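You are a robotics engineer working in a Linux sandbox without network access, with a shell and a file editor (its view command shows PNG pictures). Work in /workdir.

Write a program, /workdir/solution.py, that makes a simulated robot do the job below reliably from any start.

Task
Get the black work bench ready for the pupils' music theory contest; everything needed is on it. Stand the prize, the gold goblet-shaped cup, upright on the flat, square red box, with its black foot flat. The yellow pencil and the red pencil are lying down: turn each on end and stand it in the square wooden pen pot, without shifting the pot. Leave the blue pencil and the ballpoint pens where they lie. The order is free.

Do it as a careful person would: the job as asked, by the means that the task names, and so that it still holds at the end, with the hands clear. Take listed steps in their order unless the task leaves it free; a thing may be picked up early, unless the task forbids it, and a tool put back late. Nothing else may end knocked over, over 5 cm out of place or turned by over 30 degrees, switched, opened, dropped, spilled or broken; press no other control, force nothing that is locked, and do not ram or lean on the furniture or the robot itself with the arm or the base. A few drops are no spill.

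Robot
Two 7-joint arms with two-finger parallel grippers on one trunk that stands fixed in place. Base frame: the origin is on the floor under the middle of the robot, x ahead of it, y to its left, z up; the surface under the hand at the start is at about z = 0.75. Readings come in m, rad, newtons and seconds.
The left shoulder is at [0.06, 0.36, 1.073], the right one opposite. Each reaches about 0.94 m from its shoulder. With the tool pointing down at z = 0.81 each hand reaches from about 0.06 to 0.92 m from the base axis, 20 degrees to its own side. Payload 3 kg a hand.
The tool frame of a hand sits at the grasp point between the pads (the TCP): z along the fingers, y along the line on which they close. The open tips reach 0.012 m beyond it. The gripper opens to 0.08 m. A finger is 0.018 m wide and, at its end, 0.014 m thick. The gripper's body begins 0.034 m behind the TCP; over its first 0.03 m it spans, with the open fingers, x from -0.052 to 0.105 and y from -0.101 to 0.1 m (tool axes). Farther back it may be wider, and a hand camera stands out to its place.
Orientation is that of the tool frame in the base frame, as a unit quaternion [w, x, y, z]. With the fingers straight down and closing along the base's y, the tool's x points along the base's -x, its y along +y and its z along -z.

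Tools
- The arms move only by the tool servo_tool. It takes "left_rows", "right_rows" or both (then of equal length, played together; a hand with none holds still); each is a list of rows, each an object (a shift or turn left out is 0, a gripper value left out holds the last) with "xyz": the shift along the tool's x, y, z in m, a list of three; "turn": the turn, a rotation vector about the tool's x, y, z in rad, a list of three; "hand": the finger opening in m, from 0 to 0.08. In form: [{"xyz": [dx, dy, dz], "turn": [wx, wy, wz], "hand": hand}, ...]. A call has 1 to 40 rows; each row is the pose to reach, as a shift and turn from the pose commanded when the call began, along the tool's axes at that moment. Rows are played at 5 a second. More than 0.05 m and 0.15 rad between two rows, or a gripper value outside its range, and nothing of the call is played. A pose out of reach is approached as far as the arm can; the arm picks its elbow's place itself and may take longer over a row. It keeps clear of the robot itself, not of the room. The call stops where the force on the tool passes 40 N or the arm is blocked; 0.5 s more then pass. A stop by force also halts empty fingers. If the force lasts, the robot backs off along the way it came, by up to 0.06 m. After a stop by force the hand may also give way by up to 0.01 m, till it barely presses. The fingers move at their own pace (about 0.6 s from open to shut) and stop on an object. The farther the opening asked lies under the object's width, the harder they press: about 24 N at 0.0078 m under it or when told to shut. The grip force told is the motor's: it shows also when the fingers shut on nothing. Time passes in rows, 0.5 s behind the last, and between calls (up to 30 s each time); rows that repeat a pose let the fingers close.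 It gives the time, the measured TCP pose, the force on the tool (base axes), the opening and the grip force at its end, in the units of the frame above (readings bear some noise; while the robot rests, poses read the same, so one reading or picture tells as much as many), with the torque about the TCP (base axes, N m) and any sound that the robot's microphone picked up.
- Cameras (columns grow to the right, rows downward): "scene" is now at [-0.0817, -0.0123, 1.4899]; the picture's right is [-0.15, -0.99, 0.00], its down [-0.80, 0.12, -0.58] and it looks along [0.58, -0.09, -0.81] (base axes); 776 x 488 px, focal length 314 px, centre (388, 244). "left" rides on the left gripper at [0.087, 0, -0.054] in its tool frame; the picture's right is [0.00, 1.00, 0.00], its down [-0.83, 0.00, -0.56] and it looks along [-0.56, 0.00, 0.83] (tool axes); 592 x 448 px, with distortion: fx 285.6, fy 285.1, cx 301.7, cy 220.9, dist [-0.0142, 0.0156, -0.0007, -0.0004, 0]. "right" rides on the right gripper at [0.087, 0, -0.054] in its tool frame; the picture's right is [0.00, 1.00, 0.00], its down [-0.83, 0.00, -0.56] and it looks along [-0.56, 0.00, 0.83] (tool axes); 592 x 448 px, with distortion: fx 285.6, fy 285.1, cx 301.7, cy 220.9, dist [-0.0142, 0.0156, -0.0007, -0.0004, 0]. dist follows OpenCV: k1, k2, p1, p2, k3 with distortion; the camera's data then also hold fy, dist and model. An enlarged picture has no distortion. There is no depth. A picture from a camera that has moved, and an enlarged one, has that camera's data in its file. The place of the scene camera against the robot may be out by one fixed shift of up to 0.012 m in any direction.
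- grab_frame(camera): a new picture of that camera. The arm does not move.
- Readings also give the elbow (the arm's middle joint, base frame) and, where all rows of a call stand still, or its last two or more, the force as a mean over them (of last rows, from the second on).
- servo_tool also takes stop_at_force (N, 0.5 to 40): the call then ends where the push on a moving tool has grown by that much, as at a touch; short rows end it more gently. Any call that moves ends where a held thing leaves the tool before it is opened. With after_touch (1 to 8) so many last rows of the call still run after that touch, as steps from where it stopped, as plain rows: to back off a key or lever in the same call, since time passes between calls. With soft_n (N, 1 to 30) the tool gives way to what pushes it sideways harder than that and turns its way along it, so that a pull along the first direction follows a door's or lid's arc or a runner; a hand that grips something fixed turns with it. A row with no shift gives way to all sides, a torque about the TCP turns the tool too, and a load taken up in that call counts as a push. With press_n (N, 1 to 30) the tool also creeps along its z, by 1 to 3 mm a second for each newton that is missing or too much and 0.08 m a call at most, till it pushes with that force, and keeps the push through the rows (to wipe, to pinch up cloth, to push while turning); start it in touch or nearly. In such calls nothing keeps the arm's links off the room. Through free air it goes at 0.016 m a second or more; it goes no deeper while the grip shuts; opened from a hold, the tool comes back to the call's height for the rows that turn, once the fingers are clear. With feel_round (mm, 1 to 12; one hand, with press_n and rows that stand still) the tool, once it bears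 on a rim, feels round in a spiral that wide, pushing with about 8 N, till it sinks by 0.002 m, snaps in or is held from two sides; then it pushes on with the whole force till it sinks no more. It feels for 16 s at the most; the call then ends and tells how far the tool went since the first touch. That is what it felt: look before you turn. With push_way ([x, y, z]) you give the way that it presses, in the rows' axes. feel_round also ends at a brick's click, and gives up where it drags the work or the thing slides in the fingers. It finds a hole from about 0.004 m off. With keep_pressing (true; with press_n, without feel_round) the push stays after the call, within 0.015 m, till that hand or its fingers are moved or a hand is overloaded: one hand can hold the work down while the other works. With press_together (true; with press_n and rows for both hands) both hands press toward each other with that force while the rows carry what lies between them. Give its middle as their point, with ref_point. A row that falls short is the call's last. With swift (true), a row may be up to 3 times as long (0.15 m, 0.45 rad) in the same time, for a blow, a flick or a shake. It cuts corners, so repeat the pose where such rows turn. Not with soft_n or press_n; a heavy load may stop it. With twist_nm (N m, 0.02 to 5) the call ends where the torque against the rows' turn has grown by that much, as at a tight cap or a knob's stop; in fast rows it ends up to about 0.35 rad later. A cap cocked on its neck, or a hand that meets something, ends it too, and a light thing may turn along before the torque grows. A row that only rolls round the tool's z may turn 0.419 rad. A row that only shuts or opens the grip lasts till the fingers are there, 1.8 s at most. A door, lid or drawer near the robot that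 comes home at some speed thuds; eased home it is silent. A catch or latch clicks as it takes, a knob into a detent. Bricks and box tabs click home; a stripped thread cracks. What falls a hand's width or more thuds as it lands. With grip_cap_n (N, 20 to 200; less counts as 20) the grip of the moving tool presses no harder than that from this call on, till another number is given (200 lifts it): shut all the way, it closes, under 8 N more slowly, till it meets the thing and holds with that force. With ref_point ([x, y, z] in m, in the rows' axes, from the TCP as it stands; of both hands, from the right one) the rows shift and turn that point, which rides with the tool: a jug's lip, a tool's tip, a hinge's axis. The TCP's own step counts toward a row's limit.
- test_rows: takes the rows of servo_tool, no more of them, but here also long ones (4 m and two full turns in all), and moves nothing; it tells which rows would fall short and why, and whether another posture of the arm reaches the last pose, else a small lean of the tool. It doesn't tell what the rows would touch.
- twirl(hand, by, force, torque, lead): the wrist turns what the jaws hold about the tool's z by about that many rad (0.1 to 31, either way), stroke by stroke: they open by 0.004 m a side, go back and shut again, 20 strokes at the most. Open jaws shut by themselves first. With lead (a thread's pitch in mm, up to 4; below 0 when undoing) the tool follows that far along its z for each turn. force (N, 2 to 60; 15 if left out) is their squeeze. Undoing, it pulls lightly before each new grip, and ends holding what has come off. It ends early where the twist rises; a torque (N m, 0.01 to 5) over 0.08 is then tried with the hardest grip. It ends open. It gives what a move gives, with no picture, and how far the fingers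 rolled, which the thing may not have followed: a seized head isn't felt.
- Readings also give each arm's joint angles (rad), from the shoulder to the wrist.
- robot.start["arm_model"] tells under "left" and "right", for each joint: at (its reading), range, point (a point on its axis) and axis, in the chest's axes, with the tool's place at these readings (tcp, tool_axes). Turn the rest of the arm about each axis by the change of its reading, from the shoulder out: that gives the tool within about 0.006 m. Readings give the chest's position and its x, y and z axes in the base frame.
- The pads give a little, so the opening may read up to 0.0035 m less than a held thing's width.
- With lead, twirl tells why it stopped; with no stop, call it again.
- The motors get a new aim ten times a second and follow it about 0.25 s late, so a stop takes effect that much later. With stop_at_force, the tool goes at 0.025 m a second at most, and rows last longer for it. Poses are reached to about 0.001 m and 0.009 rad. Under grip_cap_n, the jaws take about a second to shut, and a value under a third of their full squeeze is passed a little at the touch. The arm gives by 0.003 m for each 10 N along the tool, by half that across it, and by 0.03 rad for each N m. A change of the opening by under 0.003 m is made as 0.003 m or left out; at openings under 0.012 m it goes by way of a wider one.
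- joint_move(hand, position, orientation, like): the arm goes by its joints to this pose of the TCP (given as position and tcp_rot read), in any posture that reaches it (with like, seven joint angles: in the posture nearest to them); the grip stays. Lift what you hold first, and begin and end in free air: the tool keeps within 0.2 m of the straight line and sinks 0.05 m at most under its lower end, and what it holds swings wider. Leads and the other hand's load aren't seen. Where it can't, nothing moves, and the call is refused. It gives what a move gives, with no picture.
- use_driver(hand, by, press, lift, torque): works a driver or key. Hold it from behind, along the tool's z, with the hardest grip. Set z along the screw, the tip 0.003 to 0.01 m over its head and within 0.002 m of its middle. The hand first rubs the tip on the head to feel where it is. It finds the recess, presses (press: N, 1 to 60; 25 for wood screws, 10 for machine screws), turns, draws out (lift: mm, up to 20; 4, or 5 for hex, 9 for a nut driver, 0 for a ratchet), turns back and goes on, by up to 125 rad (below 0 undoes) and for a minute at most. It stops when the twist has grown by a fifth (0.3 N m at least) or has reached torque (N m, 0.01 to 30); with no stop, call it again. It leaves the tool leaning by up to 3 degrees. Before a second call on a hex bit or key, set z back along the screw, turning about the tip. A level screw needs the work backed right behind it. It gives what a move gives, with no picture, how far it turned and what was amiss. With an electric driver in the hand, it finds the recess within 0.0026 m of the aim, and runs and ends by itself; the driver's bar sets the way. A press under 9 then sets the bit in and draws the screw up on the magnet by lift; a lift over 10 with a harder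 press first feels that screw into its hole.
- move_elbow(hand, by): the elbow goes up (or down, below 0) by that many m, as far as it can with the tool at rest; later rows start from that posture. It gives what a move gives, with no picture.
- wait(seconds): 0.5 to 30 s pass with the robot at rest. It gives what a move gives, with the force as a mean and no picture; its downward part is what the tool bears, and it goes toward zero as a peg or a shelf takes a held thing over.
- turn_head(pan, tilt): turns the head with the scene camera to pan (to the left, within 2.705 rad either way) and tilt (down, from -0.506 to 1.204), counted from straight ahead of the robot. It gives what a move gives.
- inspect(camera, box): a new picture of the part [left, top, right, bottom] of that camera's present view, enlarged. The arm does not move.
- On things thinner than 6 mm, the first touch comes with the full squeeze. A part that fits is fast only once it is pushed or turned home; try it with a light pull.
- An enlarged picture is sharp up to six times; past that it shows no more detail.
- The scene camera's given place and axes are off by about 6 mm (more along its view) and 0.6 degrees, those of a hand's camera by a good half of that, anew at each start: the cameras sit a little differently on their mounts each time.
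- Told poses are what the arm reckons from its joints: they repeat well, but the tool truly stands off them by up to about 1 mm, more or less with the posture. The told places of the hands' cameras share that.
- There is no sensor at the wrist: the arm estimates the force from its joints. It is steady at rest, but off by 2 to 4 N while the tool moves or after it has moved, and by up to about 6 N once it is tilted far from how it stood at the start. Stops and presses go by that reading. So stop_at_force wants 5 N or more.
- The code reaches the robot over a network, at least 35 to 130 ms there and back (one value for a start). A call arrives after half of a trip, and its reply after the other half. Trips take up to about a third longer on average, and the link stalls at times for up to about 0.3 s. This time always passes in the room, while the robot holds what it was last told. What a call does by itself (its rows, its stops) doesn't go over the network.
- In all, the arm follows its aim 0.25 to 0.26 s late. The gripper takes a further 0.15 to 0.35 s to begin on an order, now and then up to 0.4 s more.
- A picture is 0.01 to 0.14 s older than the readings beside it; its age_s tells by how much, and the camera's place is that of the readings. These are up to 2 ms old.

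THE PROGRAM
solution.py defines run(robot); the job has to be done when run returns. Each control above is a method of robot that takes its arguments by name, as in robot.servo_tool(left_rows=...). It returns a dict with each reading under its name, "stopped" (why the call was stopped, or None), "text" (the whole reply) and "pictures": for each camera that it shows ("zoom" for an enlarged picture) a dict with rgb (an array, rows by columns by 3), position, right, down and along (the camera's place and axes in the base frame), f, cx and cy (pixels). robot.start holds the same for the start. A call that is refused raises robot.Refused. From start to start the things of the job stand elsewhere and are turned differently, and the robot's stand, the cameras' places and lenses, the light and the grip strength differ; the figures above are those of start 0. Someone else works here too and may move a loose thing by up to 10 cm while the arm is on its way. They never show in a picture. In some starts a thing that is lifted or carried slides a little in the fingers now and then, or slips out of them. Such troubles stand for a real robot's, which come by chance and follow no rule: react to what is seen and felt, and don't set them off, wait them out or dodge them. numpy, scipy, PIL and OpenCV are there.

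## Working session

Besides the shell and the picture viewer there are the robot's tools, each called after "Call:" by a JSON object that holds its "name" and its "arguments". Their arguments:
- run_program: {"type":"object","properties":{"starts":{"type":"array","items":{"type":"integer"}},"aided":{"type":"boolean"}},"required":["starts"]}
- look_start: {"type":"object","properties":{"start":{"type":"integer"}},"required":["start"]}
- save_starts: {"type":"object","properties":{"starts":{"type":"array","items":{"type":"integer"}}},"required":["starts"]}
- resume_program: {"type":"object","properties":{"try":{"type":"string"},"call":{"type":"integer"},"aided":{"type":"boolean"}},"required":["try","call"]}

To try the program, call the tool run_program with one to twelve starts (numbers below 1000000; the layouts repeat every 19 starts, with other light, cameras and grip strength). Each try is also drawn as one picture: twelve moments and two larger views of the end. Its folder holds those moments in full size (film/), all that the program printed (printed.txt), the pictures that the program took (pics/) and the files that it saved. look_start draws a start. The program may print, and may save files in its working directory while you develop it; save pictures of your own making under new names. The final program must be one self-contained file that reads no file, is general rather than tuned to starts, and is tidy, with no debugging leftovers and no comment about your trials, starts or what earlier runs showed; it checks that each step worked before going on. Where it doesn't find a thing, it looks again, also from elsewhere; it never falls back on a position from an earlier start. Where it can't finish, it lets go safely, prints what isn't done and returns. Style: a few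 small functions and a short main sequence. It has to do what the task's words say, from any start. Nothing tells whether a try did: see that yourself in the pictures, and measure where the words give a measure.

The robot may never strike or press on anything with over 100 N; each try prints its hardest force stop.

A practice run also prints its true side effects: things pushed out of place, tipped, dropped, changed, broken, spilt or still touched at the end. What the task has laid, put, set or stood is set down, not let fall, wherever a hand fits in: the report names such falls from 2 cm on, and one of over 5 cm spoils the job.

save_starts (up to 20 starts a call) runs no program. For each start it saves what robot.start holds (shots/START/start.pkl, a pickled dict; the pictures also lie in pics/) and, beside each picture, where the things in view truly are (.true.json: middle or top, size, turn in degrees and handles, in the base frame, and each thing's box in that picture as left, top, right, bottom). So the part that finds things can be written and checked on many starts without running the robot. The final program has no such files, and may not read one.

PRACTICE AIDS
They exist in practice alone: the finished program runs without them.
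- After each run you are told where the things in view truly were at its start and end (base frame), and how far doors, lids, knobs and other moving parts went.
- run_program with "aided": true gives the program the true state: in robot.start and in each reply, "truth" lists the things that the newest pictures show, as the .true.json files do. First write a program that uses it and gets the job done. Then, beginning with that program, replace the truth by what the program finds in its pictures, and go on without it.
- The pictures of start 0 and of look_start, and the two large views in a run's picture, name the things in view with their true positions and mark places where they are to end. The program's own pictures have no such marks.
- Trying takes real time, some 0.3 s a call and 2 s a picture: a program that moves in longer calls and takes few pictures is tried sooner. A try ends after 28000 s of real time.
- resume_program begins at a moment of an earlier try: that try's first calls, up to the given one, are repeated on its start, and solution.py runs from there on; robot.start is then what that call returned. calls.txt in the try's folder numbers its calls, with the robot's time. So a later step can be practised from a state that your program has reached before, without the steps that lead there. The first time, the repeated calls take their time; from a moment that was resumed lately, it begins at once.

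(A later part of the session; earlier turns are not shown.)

View /tmp/a.png

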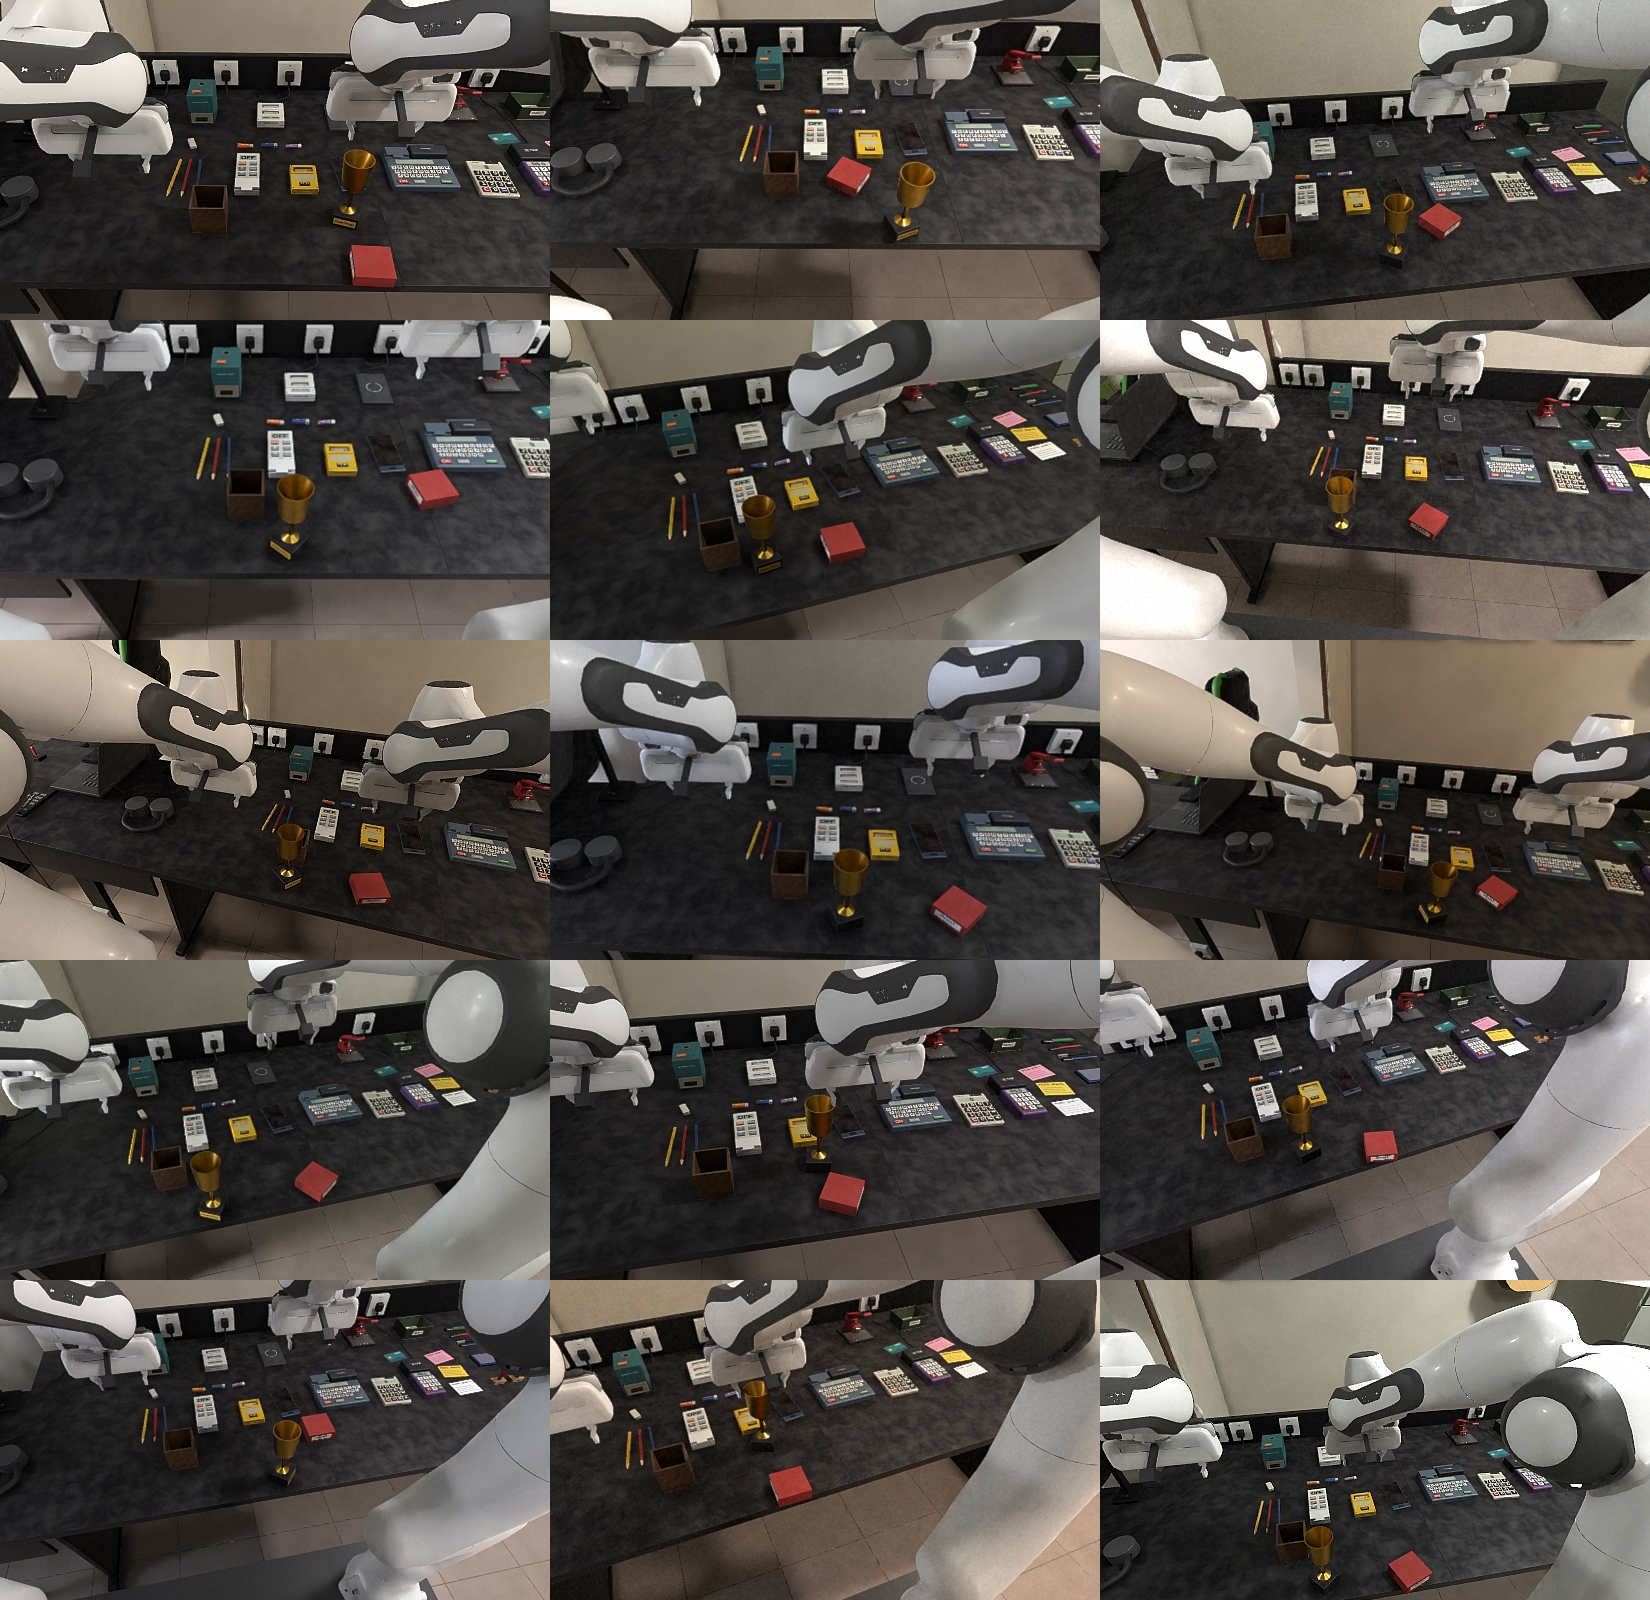

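View /tmp/m8.png

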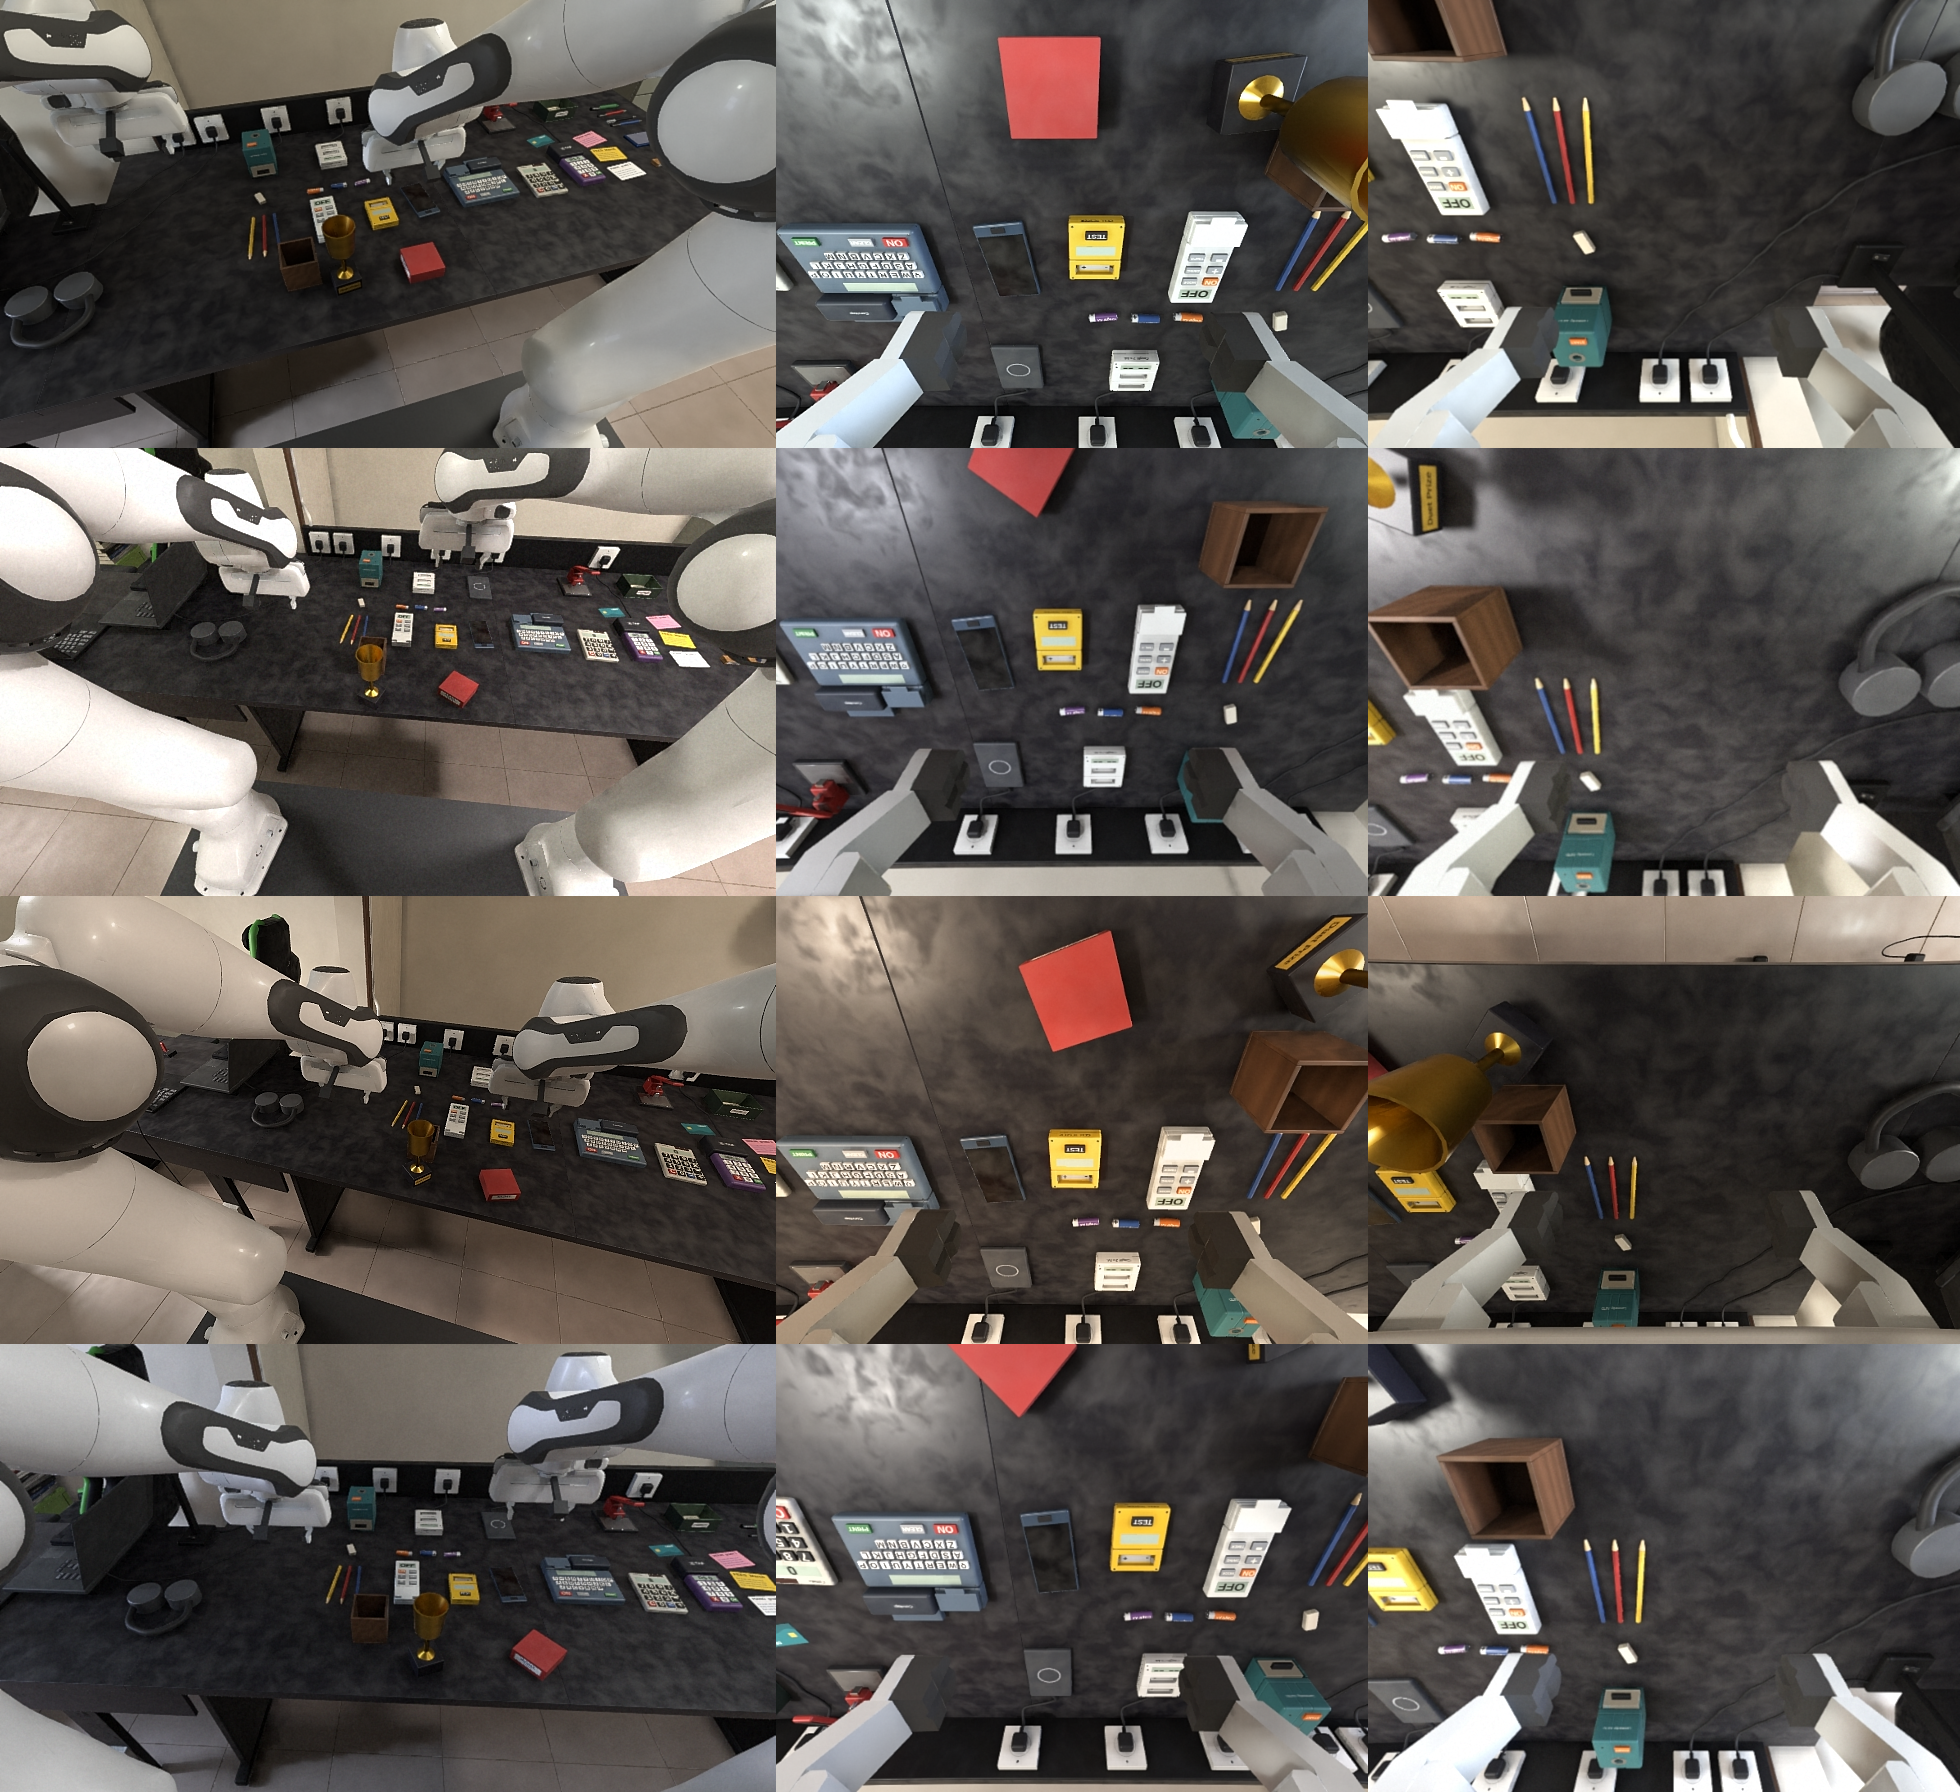

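```bash
cd /workdir; cat > solution.py <<'E'
import numpy as np, pickle, os
from scipy.spatial.transform import Rotation as Rot

class Arm:
    def __init__(s, robot, side, st):
        s.robot, s.side, s.st = robot, side, st
    @property
    def pos(s): return np.array(s.st[s.side+'_position'])
    @property
    def rot(s): return Rot.from_quat(s.st[s.side+'_tcp_rot'], scalar_first=True)
    def move(s, pos=None, rot=None, hand=None, speed=1.0, **kw):
        pos = s.pos if pos is None else np.array(pos)
        rot = s.rot if rot is None else rot
        d = s.rot.inv().apply(pos-s.pos); w = (s.rot.inv()*rot).as_rotvec()
        n = int(np.clip(np.ceil(max(np.linalg.norm(d)/0.03, np.linalg.norm(w)/0.09)/speed)+1, 2, 40))
        f = (1-np.cos(np.pi*np.arange(1,n+1)/n))/2
        rows=[{'xyz':list(d*k),'turn':list(w*k)} for k in f]
        if hand is not None:
            for r in rows: r['hand']=hand
        r = s.robot.servo_tool(**{s.side+'_rows':rows}, **kw)
        s.st.update(r)
        print('move',s.side,np.round(pos,4),'err',np.round((s.pos-pos)*1000,1),round(np.degrees((s.rot.inv()*rot).magnitude()),2),'stop',r['stopped'],'F',r.get(s.side+'_force'),'w',r.get(s.side+'_grip_width'),'q',r.get(s.side+'_joint angles'), 'pics',list(r.get('pictures',{})))
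        return r

def tool(yaw, tilt=0):
    return Rot.from_euler('z',yaw,degrees=True)*Rot.from_euler('y',180-tilt,degrees=True)

def run(robot):
    st=dict(robot.start)
    print(os.getcwd())
    L,R=Arm(robot,'left',st),Arm(robot,'right',st)
    T={t['name']:t for t in (st['truth']['things'] if isinstance(st['truth'],dict) else st['truth'])}
    cup=np.array(T['cup trophy']['centre'])
    pics={}
    def shot(name,cam,box=None):
        r=robot.grab_frame(camera=cam) if box is None else robot.inspect(camera=cam,box=box)
        p=list(r['pictures'].values())[0]
        print(name,list(r['pictures']),p['rgb'].shape,{k:v for k,v in p.items() if k!='rgb'})
        pics[name]=p
        return r
    r=L.move([0.5,0.35,1.1]); print(r['text']); print(r.keys())
    R.move([cup[0],cup[1],1.05],tool(0))
    r=shot('a','right'); print(r['text'])
    r=shot('az','right',[150,100,450,400]); print(r['text'])
    shot('sz','scene',[340,130,440,240])
    R.move([cup[0]-0.05,cup[1]-0.25,1.05],tool(0))
    R.move([cup[0],cup[1]-0.2,0.98],tool(90,45))
    R.move([cup[0],cup[1]-0.15,0.95],tool(90,60))
    shot('b','right')
    L.move([0.5,0.2,1.1],tool(-90,0))
    shot('c','right')
    shot('d','left')
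    shot('e','scene')
    pickle.dump(pics,open('p.pkl','wb'))
E
```

```text
(no output)
```

Call:
{"name": "run_program", "arguments": {"starts": [11], "aided": true}}

```text
start 11: the program ran to its end; ended at 18 s after 13 calls; force stops 0; side effects: none; picture: runs/002_start11/film.png
truly, at the start (base frame, m): cup trophy middle [0.493, -0.056, 0.85], turned 22.0 degrees; medal box middle [0.52, -0.324, 0.767], turned -135.0 degrees; pencil middle [0.76, 0.202, 0.754], turned -6.0 degrees; pen pot top [0.59, 0.08, 0.755], turned 0.0 degrees; pencil middle [0.76, 0.167, 0.754], turned -2.0 degrees; pen pot middle [0.59, 0.08, 0.795], turned 0.0 degrees; battery tester test key middle [0.713, -0.17, 0.774], slid to -0.0 (shut 0.0, open 0.003); mobile phone home key middle [0.716, -0.307, 0.759], slid to -0.0 (shut 0.0, open 0.001); battery tester middle [0.748, -0.17, 0.761], turned -90.0 degrees; mobile phone middle [0.78, -0.3, 0.754], turned -84.0 degrees; label printer power key middle [0.724, -0.444, 0.776], slid to -0.0 (shut 0.0, open 0.003); battery tester bay spring middle [0.78, -0.145, 0.768], slid to -0.0 (shut 0.0, open 0.003); pencil middle [0.76, 0.132, 0.754], turned 2.0 degrees; label printer letter z key middle [0.749, -0.442, 0.776], slid to -0.0 (shut 0.0, open 0.003); label printer letter a key middle [0.767, -0.437, 0.776], slid to -0.0 (shut 0.0, open 0.003); label printer letter x key middle [0.749, -0.459, 0.776], slid to -0.0 (shut 0.0, open 0.003)
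truly, at the end (base frame, m): cup trophy middle [0.493, -0.056, 0.85], turned 22.0 degrees; medal box middle [0.52, -0.324, 0.767], turned -135.0 degrees; pencil middle [0.76, 0.202, 0.754], turned -6.0 degrees; pen pot top [0.59, 0.08, 0.755], turned 0.0 degrees; pencil middle [0.76, 0.167, 0.754], turned -2.0 degrees; battery tester test key middle [0.713, -0.17, 0.774], slid to -0.0 (shut 0.0, open 0.003); mobile phone home key middle [0.716, -0.307, 0.759], slid to -0.0 (shut 0.0, open 0.001); battery tester middle [0.748, -0.17, 0.761], turned -90.0 degrees; air conditioner remote battery cover middle [0.704, -0.01, 0.78], turned to 0.0 degrees (shut 0.0, open 115.0); pen pot middle [0.59, 0.08, 0.795], turned 0.0 degrees; battery tester bay spring middle [0.78, -0.145, 0.768], slid to -0.0 (shut 0.0, open 0.003); mobile phone middle [0.78, -0.3, 0.754], turned -84.0 degrees; air conditioner remote timer key middle [0.752, -0.026, 0.774], slid to -0.0 (shut 0.0, open 0.003); label printer power key middle [0.724, -0.444, 0.776], slid to -0.0 (shut 0.0, open 0.003); air conditioner remote cooler key middle [0.752, 0.006, 0.774], slid to -0.0 (shut 0.0, open 0.003); air conditioner remote swing key middle [0.776, -0.026, 0.774], slid to -0.0 (shut 0.0, open 0.003)
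truly, parts that move: battery tester test key slides from 0 (shut) to 3 (open) mm: -0 at the start, -0 to -0 on the way, -0 at the end; mobile phone home key slides from 0 (shut) to 1 (open) mm: -0 at the start, -0 to -0 on the way, -0 at the end; label printer power key slides from 0 (shut) to 3 (open) mm: -0 at the start, -0 to -0 on the way, -0 at the end; battery tester bay spring slides from 0 (shut) to 3 (open) mm: -0 at the start, -0 to -0 on the way, -0 at the end; label printer letter z key slides from 0 (shut) to 3 (open) mm: -0 at the start, -0 to -0 on the way, -0 at the end; label printer letter a key slides from 0 (shut) to 3 (open) mm: -0 at the start, -0 to -0 on the way, -0 at the end; label printer letter x key slides from 0 (shut) to 3 (open) mm: -0 at the start, -0 to -0 on the way, -0 at the end; label printer letter q key slides from 0 (shut) to 3 (open) mm: -0 at the start, -0 to -0 on the way, -0 at the end
]), 'right': array([-2.e-04,  1.e+00, -9.e-04]), 'down': array([8.264e-01, 6.000e-04, 5.631e-01]), 'along': array([ 5.631e-01, -7.000e-04, -8.264e-01]), 'f': 426.5, 'cx': 298.2, 'cy': 181.2, 'age_s': 0.027}
1.49 times; it has an f, cx and cy of its own
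sz ['zoom'] (488, 776, 3) {'position': array([-0.0681,  0.0056,  1.5079]), 'right': array([ 0.0579, -0.9983,  0.    ]), 'down': array([-0.6793, -0.0394, -0.7328]), 'along': array([ 0.7316,  0.0424, -0.6804]), 'f': 1708.0, 'cx': 379.1, 'cy': 505.7, 'age_s': 0.044}
move right [ 0.443 -0.306  1.05 ] err [ 0.4  0.2 -0.4] 0.0 stop None F [-0.5, 2.0, -0.5] w 0.0801 q [0.134, -0.471, 0.005, 2.606, 0.003, 1.007, 0.136] pics []
move right [ 0.493 -0.256  0.98 ] err [ 0.5 -0.3 -0.2] 0.3 stop None F [-0.2, 2.5, -1.2] w 0.0801 q [0.962, -0.201, -0.956, 2.541, 0.838, 0.904, -2.159] pics []
move right [ 0.493 -0.206  0.95 ] err [-0.4 -0.4  0.3] 0.26 stop None F [0.9, 1.9, -0.5] w 0.0801 q [1.04, 0.079, -1.025, 2.503, 1.312, 1.19, -2.484] pics []
b ['right'] (448, 592, 3) {'position': array([ 0.4921, -0.2965,  0.9011]), 'right': array([-1.e+00,  1.e-04,  4.e-03]), 'down': array([ 0.004 , -0.0735,  0.9973]), 'along': array([4.000e-04, 9.973e-01, 7.350e-02]), 'f': 285.6, 'cx': 301.7, 'cy': 220.9, 'fy': 285.1, 'dist': array([-0.0142,  0.0156, -0.0007, -0.0004,  0.    ]), 'model': 'radial', 'age_s': 0.026}
move left [0.5 0.2 1.1] err [ 0.7  0.  -0.1] 0.23 stop None F [-1.0, -2.1, 0.3] w 0.0801 q [0.332, -0.257, 0.016, 2.278, 0.003, 1.122, -1.223] pics []
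c ['right'] (448, 592, 3) {'position': array([ 0.492 , -0.2964,  0.9009]), 'right': array([-1.    ,  0.    ,  0.0047]), 'down': array([ 0.0046, -0.0728,  0.9973]), 'along': array([4.000e-04, 9.973e-01, 7.280e-02]), 'f': 285.6, 'cx': 301.7, 'cy': 220.9, 'fy': 285.1, 'dist': array([-0.0142,  0.0156, -0.0007, -0.0004,  0.    ]), 'model': 'radial', 'age_s': 0.019}
d ['left'] (448, 592, 3) {'position': array([0.5003, 0.2873, 1.1533]), 'right': array([ 1.0e+00,  1.5e-03, -2.0e-04]), 'down': array([ 0.0014, -0.8274,  0.5615]), 'along': array([ 7.000e-04, -5.615e-01, -8.274e-01]), 'f': 285.6, 'cx': 301.7, 'cy': 220.9, 'fy': 285.1, 'dist': array([-0.0142,  0.0156, -0.0007, -0.0004,  0.    ]), 'model': 'radial', 'age_s': 0.013}
e ['scene'] (488, 776, 3) {'position': array([-0.0681,  0.0055,  1.5079]), 'right': array([ 0.0578, -0.9983,  0.    ]), 'down': array([-0.6793, -0.0393, -0.7328]), 'along': array([ 0.7316,  0.0424, -0.6804]), 'f': 385.0, 'cx': 388.0, 'cy': 244.0, 'age_s': 0.023}
```

```bash
cd /workdir; ls -R runs/002_start11; head -c 5000 runs/002_start11/printed.txt; cat runs/002_start11/calls.txt | cut -c1-200
```

```text
runs/002_start11:
calls.txt
film
film.png
p.pkl
pics
printed.txt
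solution.py

runs/002_start11/film:
00_0s.png
01_0s.png
02_7s.png
03_7s.png
04_7s.png
05_13s.png
06_13s.png
07_18s.png
08_18s.png
09_18s.png
10_18s.png
11_18s.png

runs/002_start11/pics:
000_left.json
000_left.png
000_right.json
000_right.png
000_scene.json
000_scene.png
003_right.json
003_right.png
004_zoom.json
004_zoom.png
005_zoom.json
005_zoom.png
011_right.json
011_right.png
013_right.json
013_right.png
014_left.json
014_left.png
015_scene.json
015_scene.png
/workdir/runs/002_start11
move left [0.5  0.35 1.1 ] err [0.  0.4 0.4] 0.0 stop None F [-1.6, -2.1, 0.1] w 0.0801 q [0.007, -0.347, 0.014, 2.365, 0.005, 1.124, 0.017] pics []
t: 1.8
left_position: [0.5, 0.3504, 1.1004]
left_tcp_rot: [0.0, 0.0, 1.0, 0.0]
left_force: [-1.6, -2.1, 0.1]
left_wrist_torque: [0.18, -0.37, 0.09]
left_grip_width: 0.0801
left_finger_force: 0.0
left_joint angles: [0.007, -0.347, 0.014, 2.365, 0.005, 1.124, 0.017]
left_elbow: [0.0298, 0.359, 1.398]
right_position: [0.6281, -0.2631, 1.0851]
right_tcp_rot: [0.0, 0.0, 1.0, 0.0]
right_force: [-0.9, 1.8, -0.5]
right_wrist_torque: [-0.17, -0.16, -0.06]
right_grip_width: 0.0801
right_finger_force: 0.0
right_joint angles: [0.098, 0.075, 0.072, 1.939, -0.005, 1.129, 0.173]
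right_elbow: [0.165, -0.3441, 1.3819]
left joints allow a turn about the tool's z of: [3.84, -2.793]
chest position: [-0.0001, -0.0001, 1.0729]
chest axes: [[1.0, 0.0001, -0.0001], [-0.0001, 1.0, 0.0], [0.0001, 0.0, 1.0]]
head pan, tilt: [0.058, 0.749]
dict_keys(['stopped', 'text', 't', 'left_position', 'left_tcp_rot', 'left_force', 'left_wrist_torque', 'left_grip_width', 'left_finger_force', 'left_joint angles', 'left_elbow', 'right_position', 'right_tcp_rot', 'right_force', 'right_wrist_torque', 'right_grip_width', 'right_finger_force', 'right_joint angles', 'right_elbow', "left joints allow a turn about the tool's z of", 'chest position', 'chest axes', 'head pan, tilt', 'truth', 'pictures'])
move right [ 0.493 -0.056  1.05 ] err [-0.9 -0.2  0.4] 0.0 stop None F [-0.4, 1.0, 0.8] w 0.0801 q [0.316, -0.037, 0.295, 2.168, 0.012, 1.011, 0.604] pics []
a ['right'] (448, 592, 3) {'position': array([ 0.4049, -0.0557,  1.1041]), 'right': array([-2.0e-04,  1.0e+00, -1.1e-03]), 'down': array([8.264e-01, 7.000e-04, 5.632e-01]), 'along': array([ 5.632e-01, -8.000e-04, -8.264e-01]), 'f': 285.6, 'cx': 301.7, 'cy': 220.9, 'fy': 285.1, 'dist': array([-0.0142,  0.0156, -0.0007, -0.0004,  0.    ]), 'model': 'radial', 'age_s': 0.037}
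taken
az ['zoom'] (450, 592, 3) {'position': array([ 0.405 , -0.0559,  1.1041]), 'right': array([-2.e-04,  1.e+00, -9.e-04]), 'down': array([8.264e-01, 6.000e-04, 5.631e-01]), 'along': array([ 5.631e-01, -7.000e-04, -8.264e-01]), 'f': 426.5, 'cx': 298.2, 'cy': 181.2, 'age_s': 0.027}
1.49 times; it has an f, cx and cy of its own
sz ['zoom'] (488, 776, 3) {'position': array([-0.0681,  0.0056,  1.5079]), 'right': array([ 0.0579, -0.9983,  0.    ]), 'down': array([-0.6793, -0.0394, -0.7328]), 'along': array([ 0.7316,  0.0424, -0.6804]), 'f': 1708.0, 'cx': 379.1, 'cy': 505.7, 'age_s': 0.044}
move right [ 0.443 -0.306  1.05 ] err [ 0.4  0.2 -0.4] 0.0 stop None F [-0.5, 2.0, -0.5] w 0.0801 q [0.134, -0.471, 0.005, 2.606, 0.003, 1.007, 0.136] pics []
move right [ 0.493 -0.256  0.98 ] err [ 0.5 -0.3 -0.2] 0.3 stop None F [-0.2, 2.5, -1.2] w 0.0801 q [0.962, -0.201, -0.956, 2.541, 0.838, 0.904, -2.159] pics []
move right [ 0.493 -0.206  0.95 ] err [-0.4 -0.4  0.3] 0.26 stop None F [0.9, 1.9, -0.5] w 0.0801 q [1.04, 0.079, -1.025, 2.503, 1.312, 1.19, -2.484] pics []
b ['right'] (448, 592, 3) {'position': array([ 0.4921, -0.2965,  0.9011]), 'right': array([-1.e+00,  1.e-04,  4.e-03]), 'down': array([ 0.004 , -0.0735,  0.9973]), 'along': array([4.000e-04, 9.973e-01, 7.350e-02]), 'f': 285.6, 'cx': 301.7, 'cy': 220.9, 'fy': 285.1, 'dist': array([-0.0142,  0.0156, -0.0007, -0.0004,  0.    ]), 'model': 'radial', 'age_s': 0.026}
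move left [0.5 0.2 1.1] err [ 0.7  0.  -0.1] 0.23 stop None F [-1.0, -2.1, 0.3] w 0.0801 q [0.332, -0.257, 0.016, 2.278, 0.003, 1.122, -1.223] pics []
c ['right'] (448, 592, 3) {'position': array([ 0.492 , -0.2964,  0.9009]), 'right': array([-1.    ,  0.    ,  0.0047]), 'down': array([ 0.0046, -0.0728,  0.9973]), 'along': array([4.000e-04, 9.973e-01, 7.280e-02]), 'f': 285.6, 'cx': 301.7, 'cy': 220.9, 'fy': 285.1, 'dist': array([-0.0142,  0.0156, -0.0007, -0.0004,  0.    ]), 'model': 'radial', 'age_s': 0.019}
d ['left'] (448, 592, 3) {'position': array([0.5003, 0.2873, 1.1533]), 'right': array([ 1.0e+00,  1.5e-03, -2.0e-04]), 'down': array([ 0.0014, -0.8274,  0.5615]), 'along': array([ 7.000e-04, -5.615e-01, -8.274e-01]), 'f': 285.6, 'cx': 301.7, 'cy': 220.9, 'fy': 285.1, 'dist': array([-0.0142,  0.0156, -0.0007, -0.0004,  0.    ]), 'model': 'radial', 'age_s': 0.013}
e ['scene'] (488, 776, 3) {'position': array([-0.0681,  0.0055,  1.5079]), 'right': array([ 0.0578, -0.9983,  0.    ]), 'down': array([-0.6793, -0.0393, -0.7328]), 'along': array([ 0.7316,  0.0424, -0.6804]), 'f': 385.0, 'cx': 388.0, 'cy': 244.0, 'age_s': 0.023}
1 1.8 s servo_tool
2 4.4 s servo_tool
3 4.4 s grab_frame
4 4.5 s inspect
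5 4.6 s inspect
6 7.2 s servo_tool
7 12.0 s servo_tool
8 13.4 s servo_tool
9 13.5 s grab_frame
10 17.9 s servo_tool
11 18.0 s grab_frame
12 18.1 s grab_frame
13 18.2 s grab_frame
```

View /workdir/runs/002_start11/film.png

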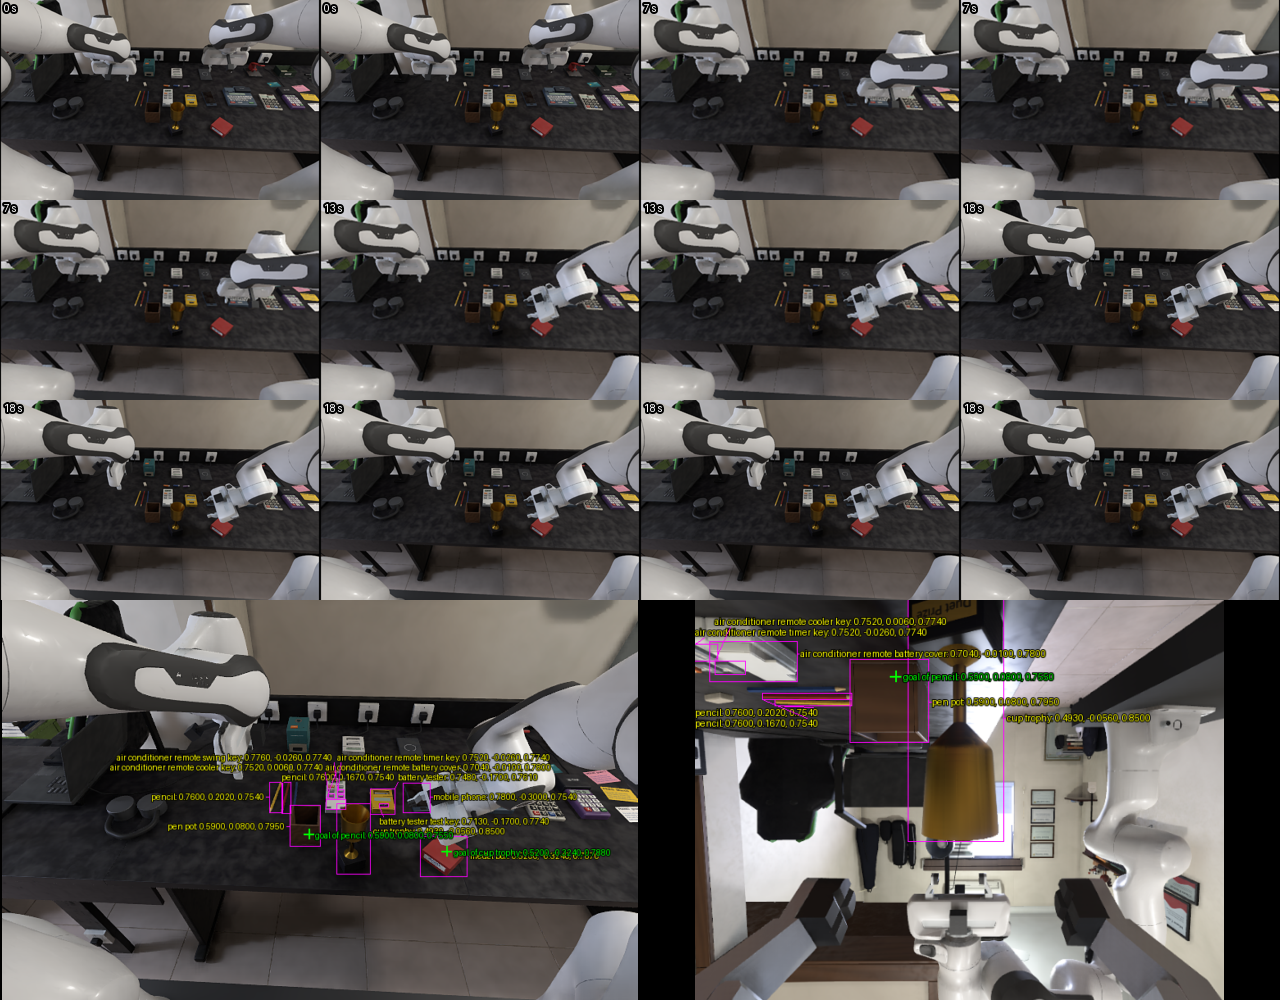

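```bash
cd /workdir; python3 - <<'E'
import pickle, numpy as np, cv2
P=pickle.load(open('runs/002_start11/p.pkl','rb'))
c=P['c']['rgb'][::-1,::-1]
c=cv2.resize(c,None,fx=2,fy=2,interpolation=cv2.INTER_CUBIC)
def g(a): return (255*(a/255.)**0.7).astype(np.uint8)
W=np.zeros((940,1184+776,3),np.uint8)
W[:896,:1184]=c; W[:488,1184:]=g(P['sz']['rgb']); W[490:,1184:1184+592]=P['az']['rgb']
cv2.imwrite('/tmp/a.png',W[...,::-1])
# profile by rectifying onto the vertical plane through the axis
p=P['c']
xs=np.arange(-0.06,0.06,0.00025); zs=np.arange(0.97,0.74,-0.00025)
X,Z=np.meshgrid(xs,zs)
pts=np.stack([0.493+X,np.full_like(X,-0.056),Z],-1)-p['position']
u=pts@p['right']/(pts@p['along'])*p['f']+p['cx']; v=pts@p['down']/(pts@p['along'])*p['fy']+p['cy']
o=g(cv2.remap(p['rgb'],u.astype('f'),v.astype('f'),cv2.INTER_CUBIC))
for z in np.arange(0.75,0.96,0.01):
    r=int((0.97-z)/0.00025); cv2.line(o,(0,r),(30,r),(0,255,0),1); cv2.putText(o,'%.2f'%z,(30,r+4),0,0.4,(0,255,0))
for x in np.arange(-0.05,0.051,0.01):
    r=int((x+0.06)/0.00025); cv2.line(o,(r,0),(r,920),(0,255,255) if abs(x)<1e-6 else (0,120,0),1)
cv2.imwrite('/tmp/b.png',o[...,::-1])
E
```

```text
(no output)
```

View /tmp/a.png

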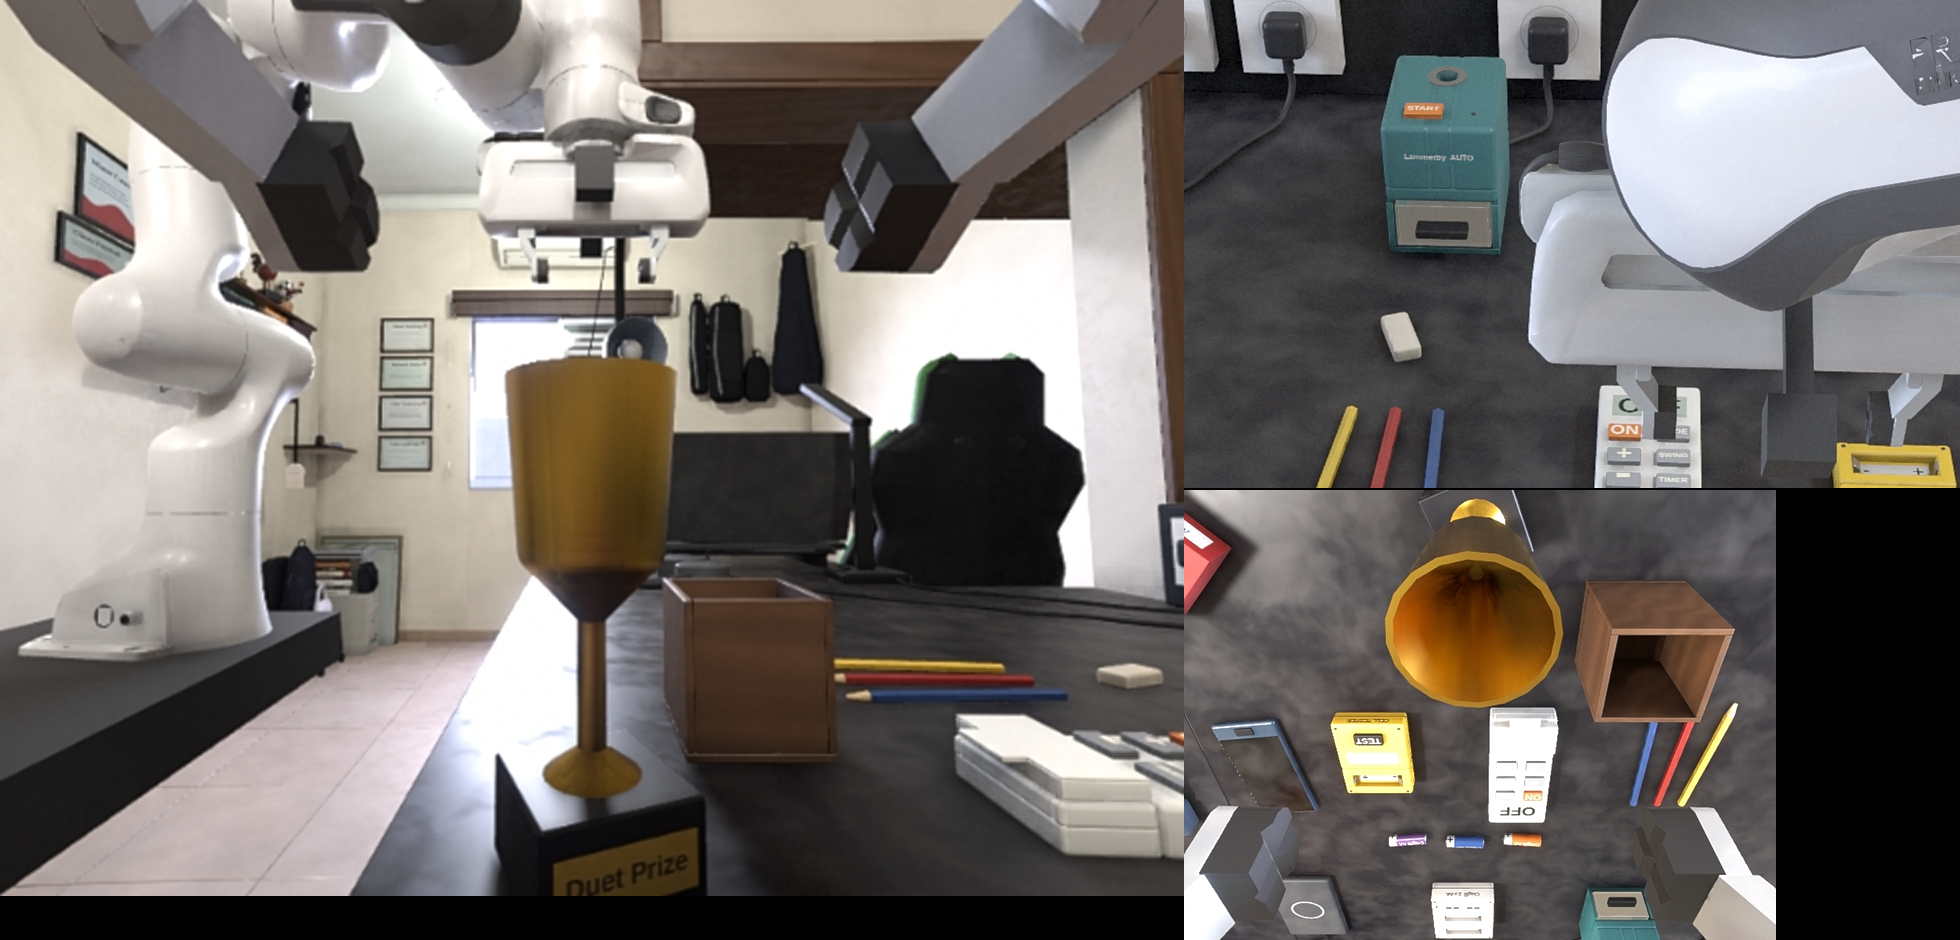

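View /tmp/b.png

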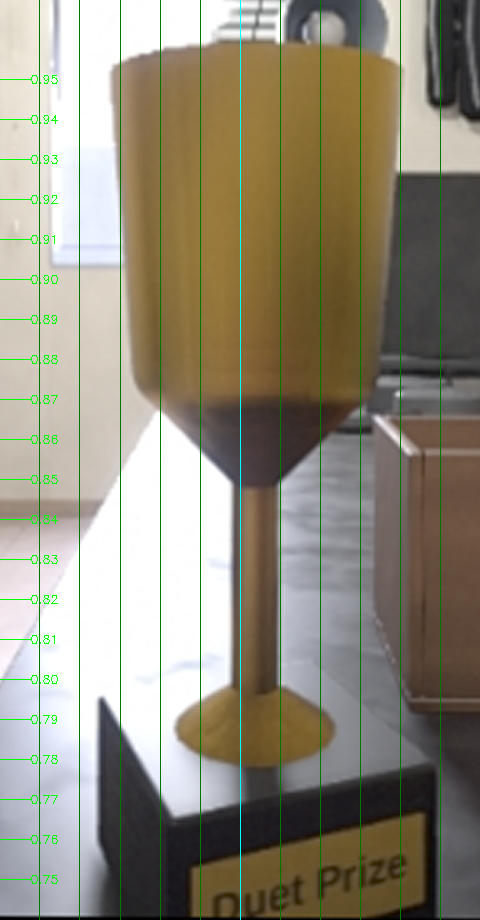

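```bash
cd /workdir; mkdir -p dev; cat > solution.py <<'E'
import numpy as np, pickle, os
from scipy.spatial.transform import Rotation as Rot

def tool(yaw, tilt=0):
    return Rot.from_euler('z',yaw,degrees=True)*Rot.from_euler('y',180-tilt,degrees=True)

class Arm:
    def __init__(s, robot, side, st):
        s.robot, s.side, s.st = robot, side, st
        s.yaw=0; s.tilt=0
    @property
    def pos(s): return np.array(s.st[s.side+'_position'])
    @property
    def rot(s): return Rot.from_quat(s.st[s.side+'_tcp_rot'], scalar_first=True)
    def move(s, pos=None, yaw=None, tilt=None, hand=None, speed=1.0, tag='', **kw):
        pos = s.pos if pos is None else np.array(pos)
        yaw = s.yaw if yaw is None else yaw; tilt = s.tilt if tilt is None else tilt
        ang=np.radians(np.hypot(yaw-s.yaw,tilt-s.tilt))
        n = int(np.clip(np.ceil(max(np.linalg.norm(pos-s.pos)/0.03, ang/0.09)/speed)+1, 2, 40))
        f = (1-np.cos(np.pi*np.arange(1,n+1)/n))/2
        inv=s.rot.inv()
        rows=[{'xyz':list(inv.apply((pos-s.pos)*k)),'turn':list((inv*tool(s.yaw+(yaw-s.yaw)*k,s.tilt+(tilt-s.tilt)*k)).as_rotvec())} for k in f]
        if hand is not None:
            for r in rows: r['hand']=hand
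        r = s.robot.servo_tool(**{s.side+'_rows':rows}, **kw)
        s.st.update(r); s.yaw=yaw; s.tilt=tilt
        s.log(r,tag,np.round(pos,4),'err',np.round((s.pos-pos)*1000,1),round(np.degrees((s.rot.inv()*tool(yaw,tilt)).magnitude()),2))
        return r
    def log(s,r,*a):
        print('%.1f'%r['t'],s.side,*a,'stop',r['stopped'],'F',r.get(s.side+'_force'),'w',r.get(s.side+'_grip_width'),r.get(s.side+'_finger_force'),'q',r.get(s.side+'_joint angles'))
        ex=[l for l in r['text'].split('\n') if not l.startswith(('t:','left','right','chest','head'))]
        if ex: print('    TEXT',ex)
    def grip(s,w,**kw):
        r=s.robot.servo_tool(**{s.side+'_rows':[{'hand':w}]*3},**kw); s.st.update(r); s.log(r,'grip',w)

def run(robot):
    st=dict(robot.start)
    L,R=Arm(robot,'left',st),Arm(robot,'right',st)
    T={}
    def look(cam):
        r=robot.grab_frame(camera=cam)
        th=r['truth']['things'] if isinstance(r['truth'],dict) else r['truth']
        th=[t for t in th if 'centre' in t and t['name'] in ('pencil','cup trophy','medal box','pen pot')]
        print('   TRUTH',cam,[(t['name'],t['centre'],t['yaw'],t['tilt']) for t in th])
        for t in th: T[t['name']]=t
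        return th
    L.move([0.55,0.38,1.1]); R.move([0.5,-0.3,1.15])
    look('scene')
    c=T['cup trophy']['centre']
    R.move([c[0],c[1],1.02]); look('right')
    c=T['cup trophy']['centre']
    R.move([c[0],c[1],0.98])
    R.move([c[0],c[1],0.926],speed=0.3,stop_at_force=8)
    R.grip(0.0)
    R.move([c[0],c[1],0.98],speed=0.5,tag='lift')
    look('scene')
    b=T['medal box']['centre']
    R.move([b[0],b[1],0.98],speed=0.5,tag='carry')
    look('scene'); look('right')
    b=T['medal box']['centre']
    R.move([b[0],b[1],0.98],speed=0.5,tag='carry')
    R.move([b[0],b[1],0.955],speed=0.2,stop_at_force=6,tag='down')
    R.grip(0.08)
    R.move([b[0],b[1],1.1]); R.move([0.5,-0.35,1.15])
    th=look('scene')
    pens=sorted([t for t in th if t['name']=='pencil'],key=lambda t:-t['centre'][1])[:2]
    for i,p in enumerate(pens):
        a=np.radians(p['yaw']); d=np.array([np.cos(a),np.sin(a),0])
        g=np.array(p['centre'])-0.045*d
        L.move([g[0]-0.1,g[1]+0.1,1.0],-90,0,hand=0.026)
        L.move([g[0],g[1],0.88],p['yaw']-180,-20)
        th=look('left')
        p=min([t for t in th if t['name']=='pencil'],key=lambda t:np.linalg.norm(np.subtract(t['centre'],p['centre'])))
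        a=np.radians(p['yaw']); d=np.array([np.cos(a),np.sin(a),0])
        g=np.array(p['centre'])-0.045*d
        L.move([g[0],g[1],0.79],p['yaw']-180,-20)
        look('left')
        L.move([g[0],g[1],0.755],speed=0.2,stop_at_force=6,tag='touch')
        L.move(L.pos+[0,0,0.002],tag='up')
        L.grip(0.0)
        L.move(L.pos+[0,0,0.12],tag='lift')
        look('left')
        pot=T['pen pot']['centre']
        L.move([pot[0]+0.05,pot[1]+0.12,1.0],-90,70,tag='turn')
        look('left'); look('scene')
        pot=T['pen pot']['centre']
        q=np.array([pot[0]+(0.015 if i else -0.015),pot[1]+0.01,1.0])
        L.move(q,tag='over')
        q[2]=0.9
        L.move(q,speed=0.5,tag='in')
        look('left'); look('scene')
        q[2]=0.87
        L.move(q,speed=0.2,stop_at_force=5,tag='floor')
        L.grip(0.03)
        L.move(L.pos+[0,0.08,0.03],tag='back')
        L.move(L.pos+[0,0.03,0.1],tag='up')
        look('scene')
E
```

```text
(no output)
```

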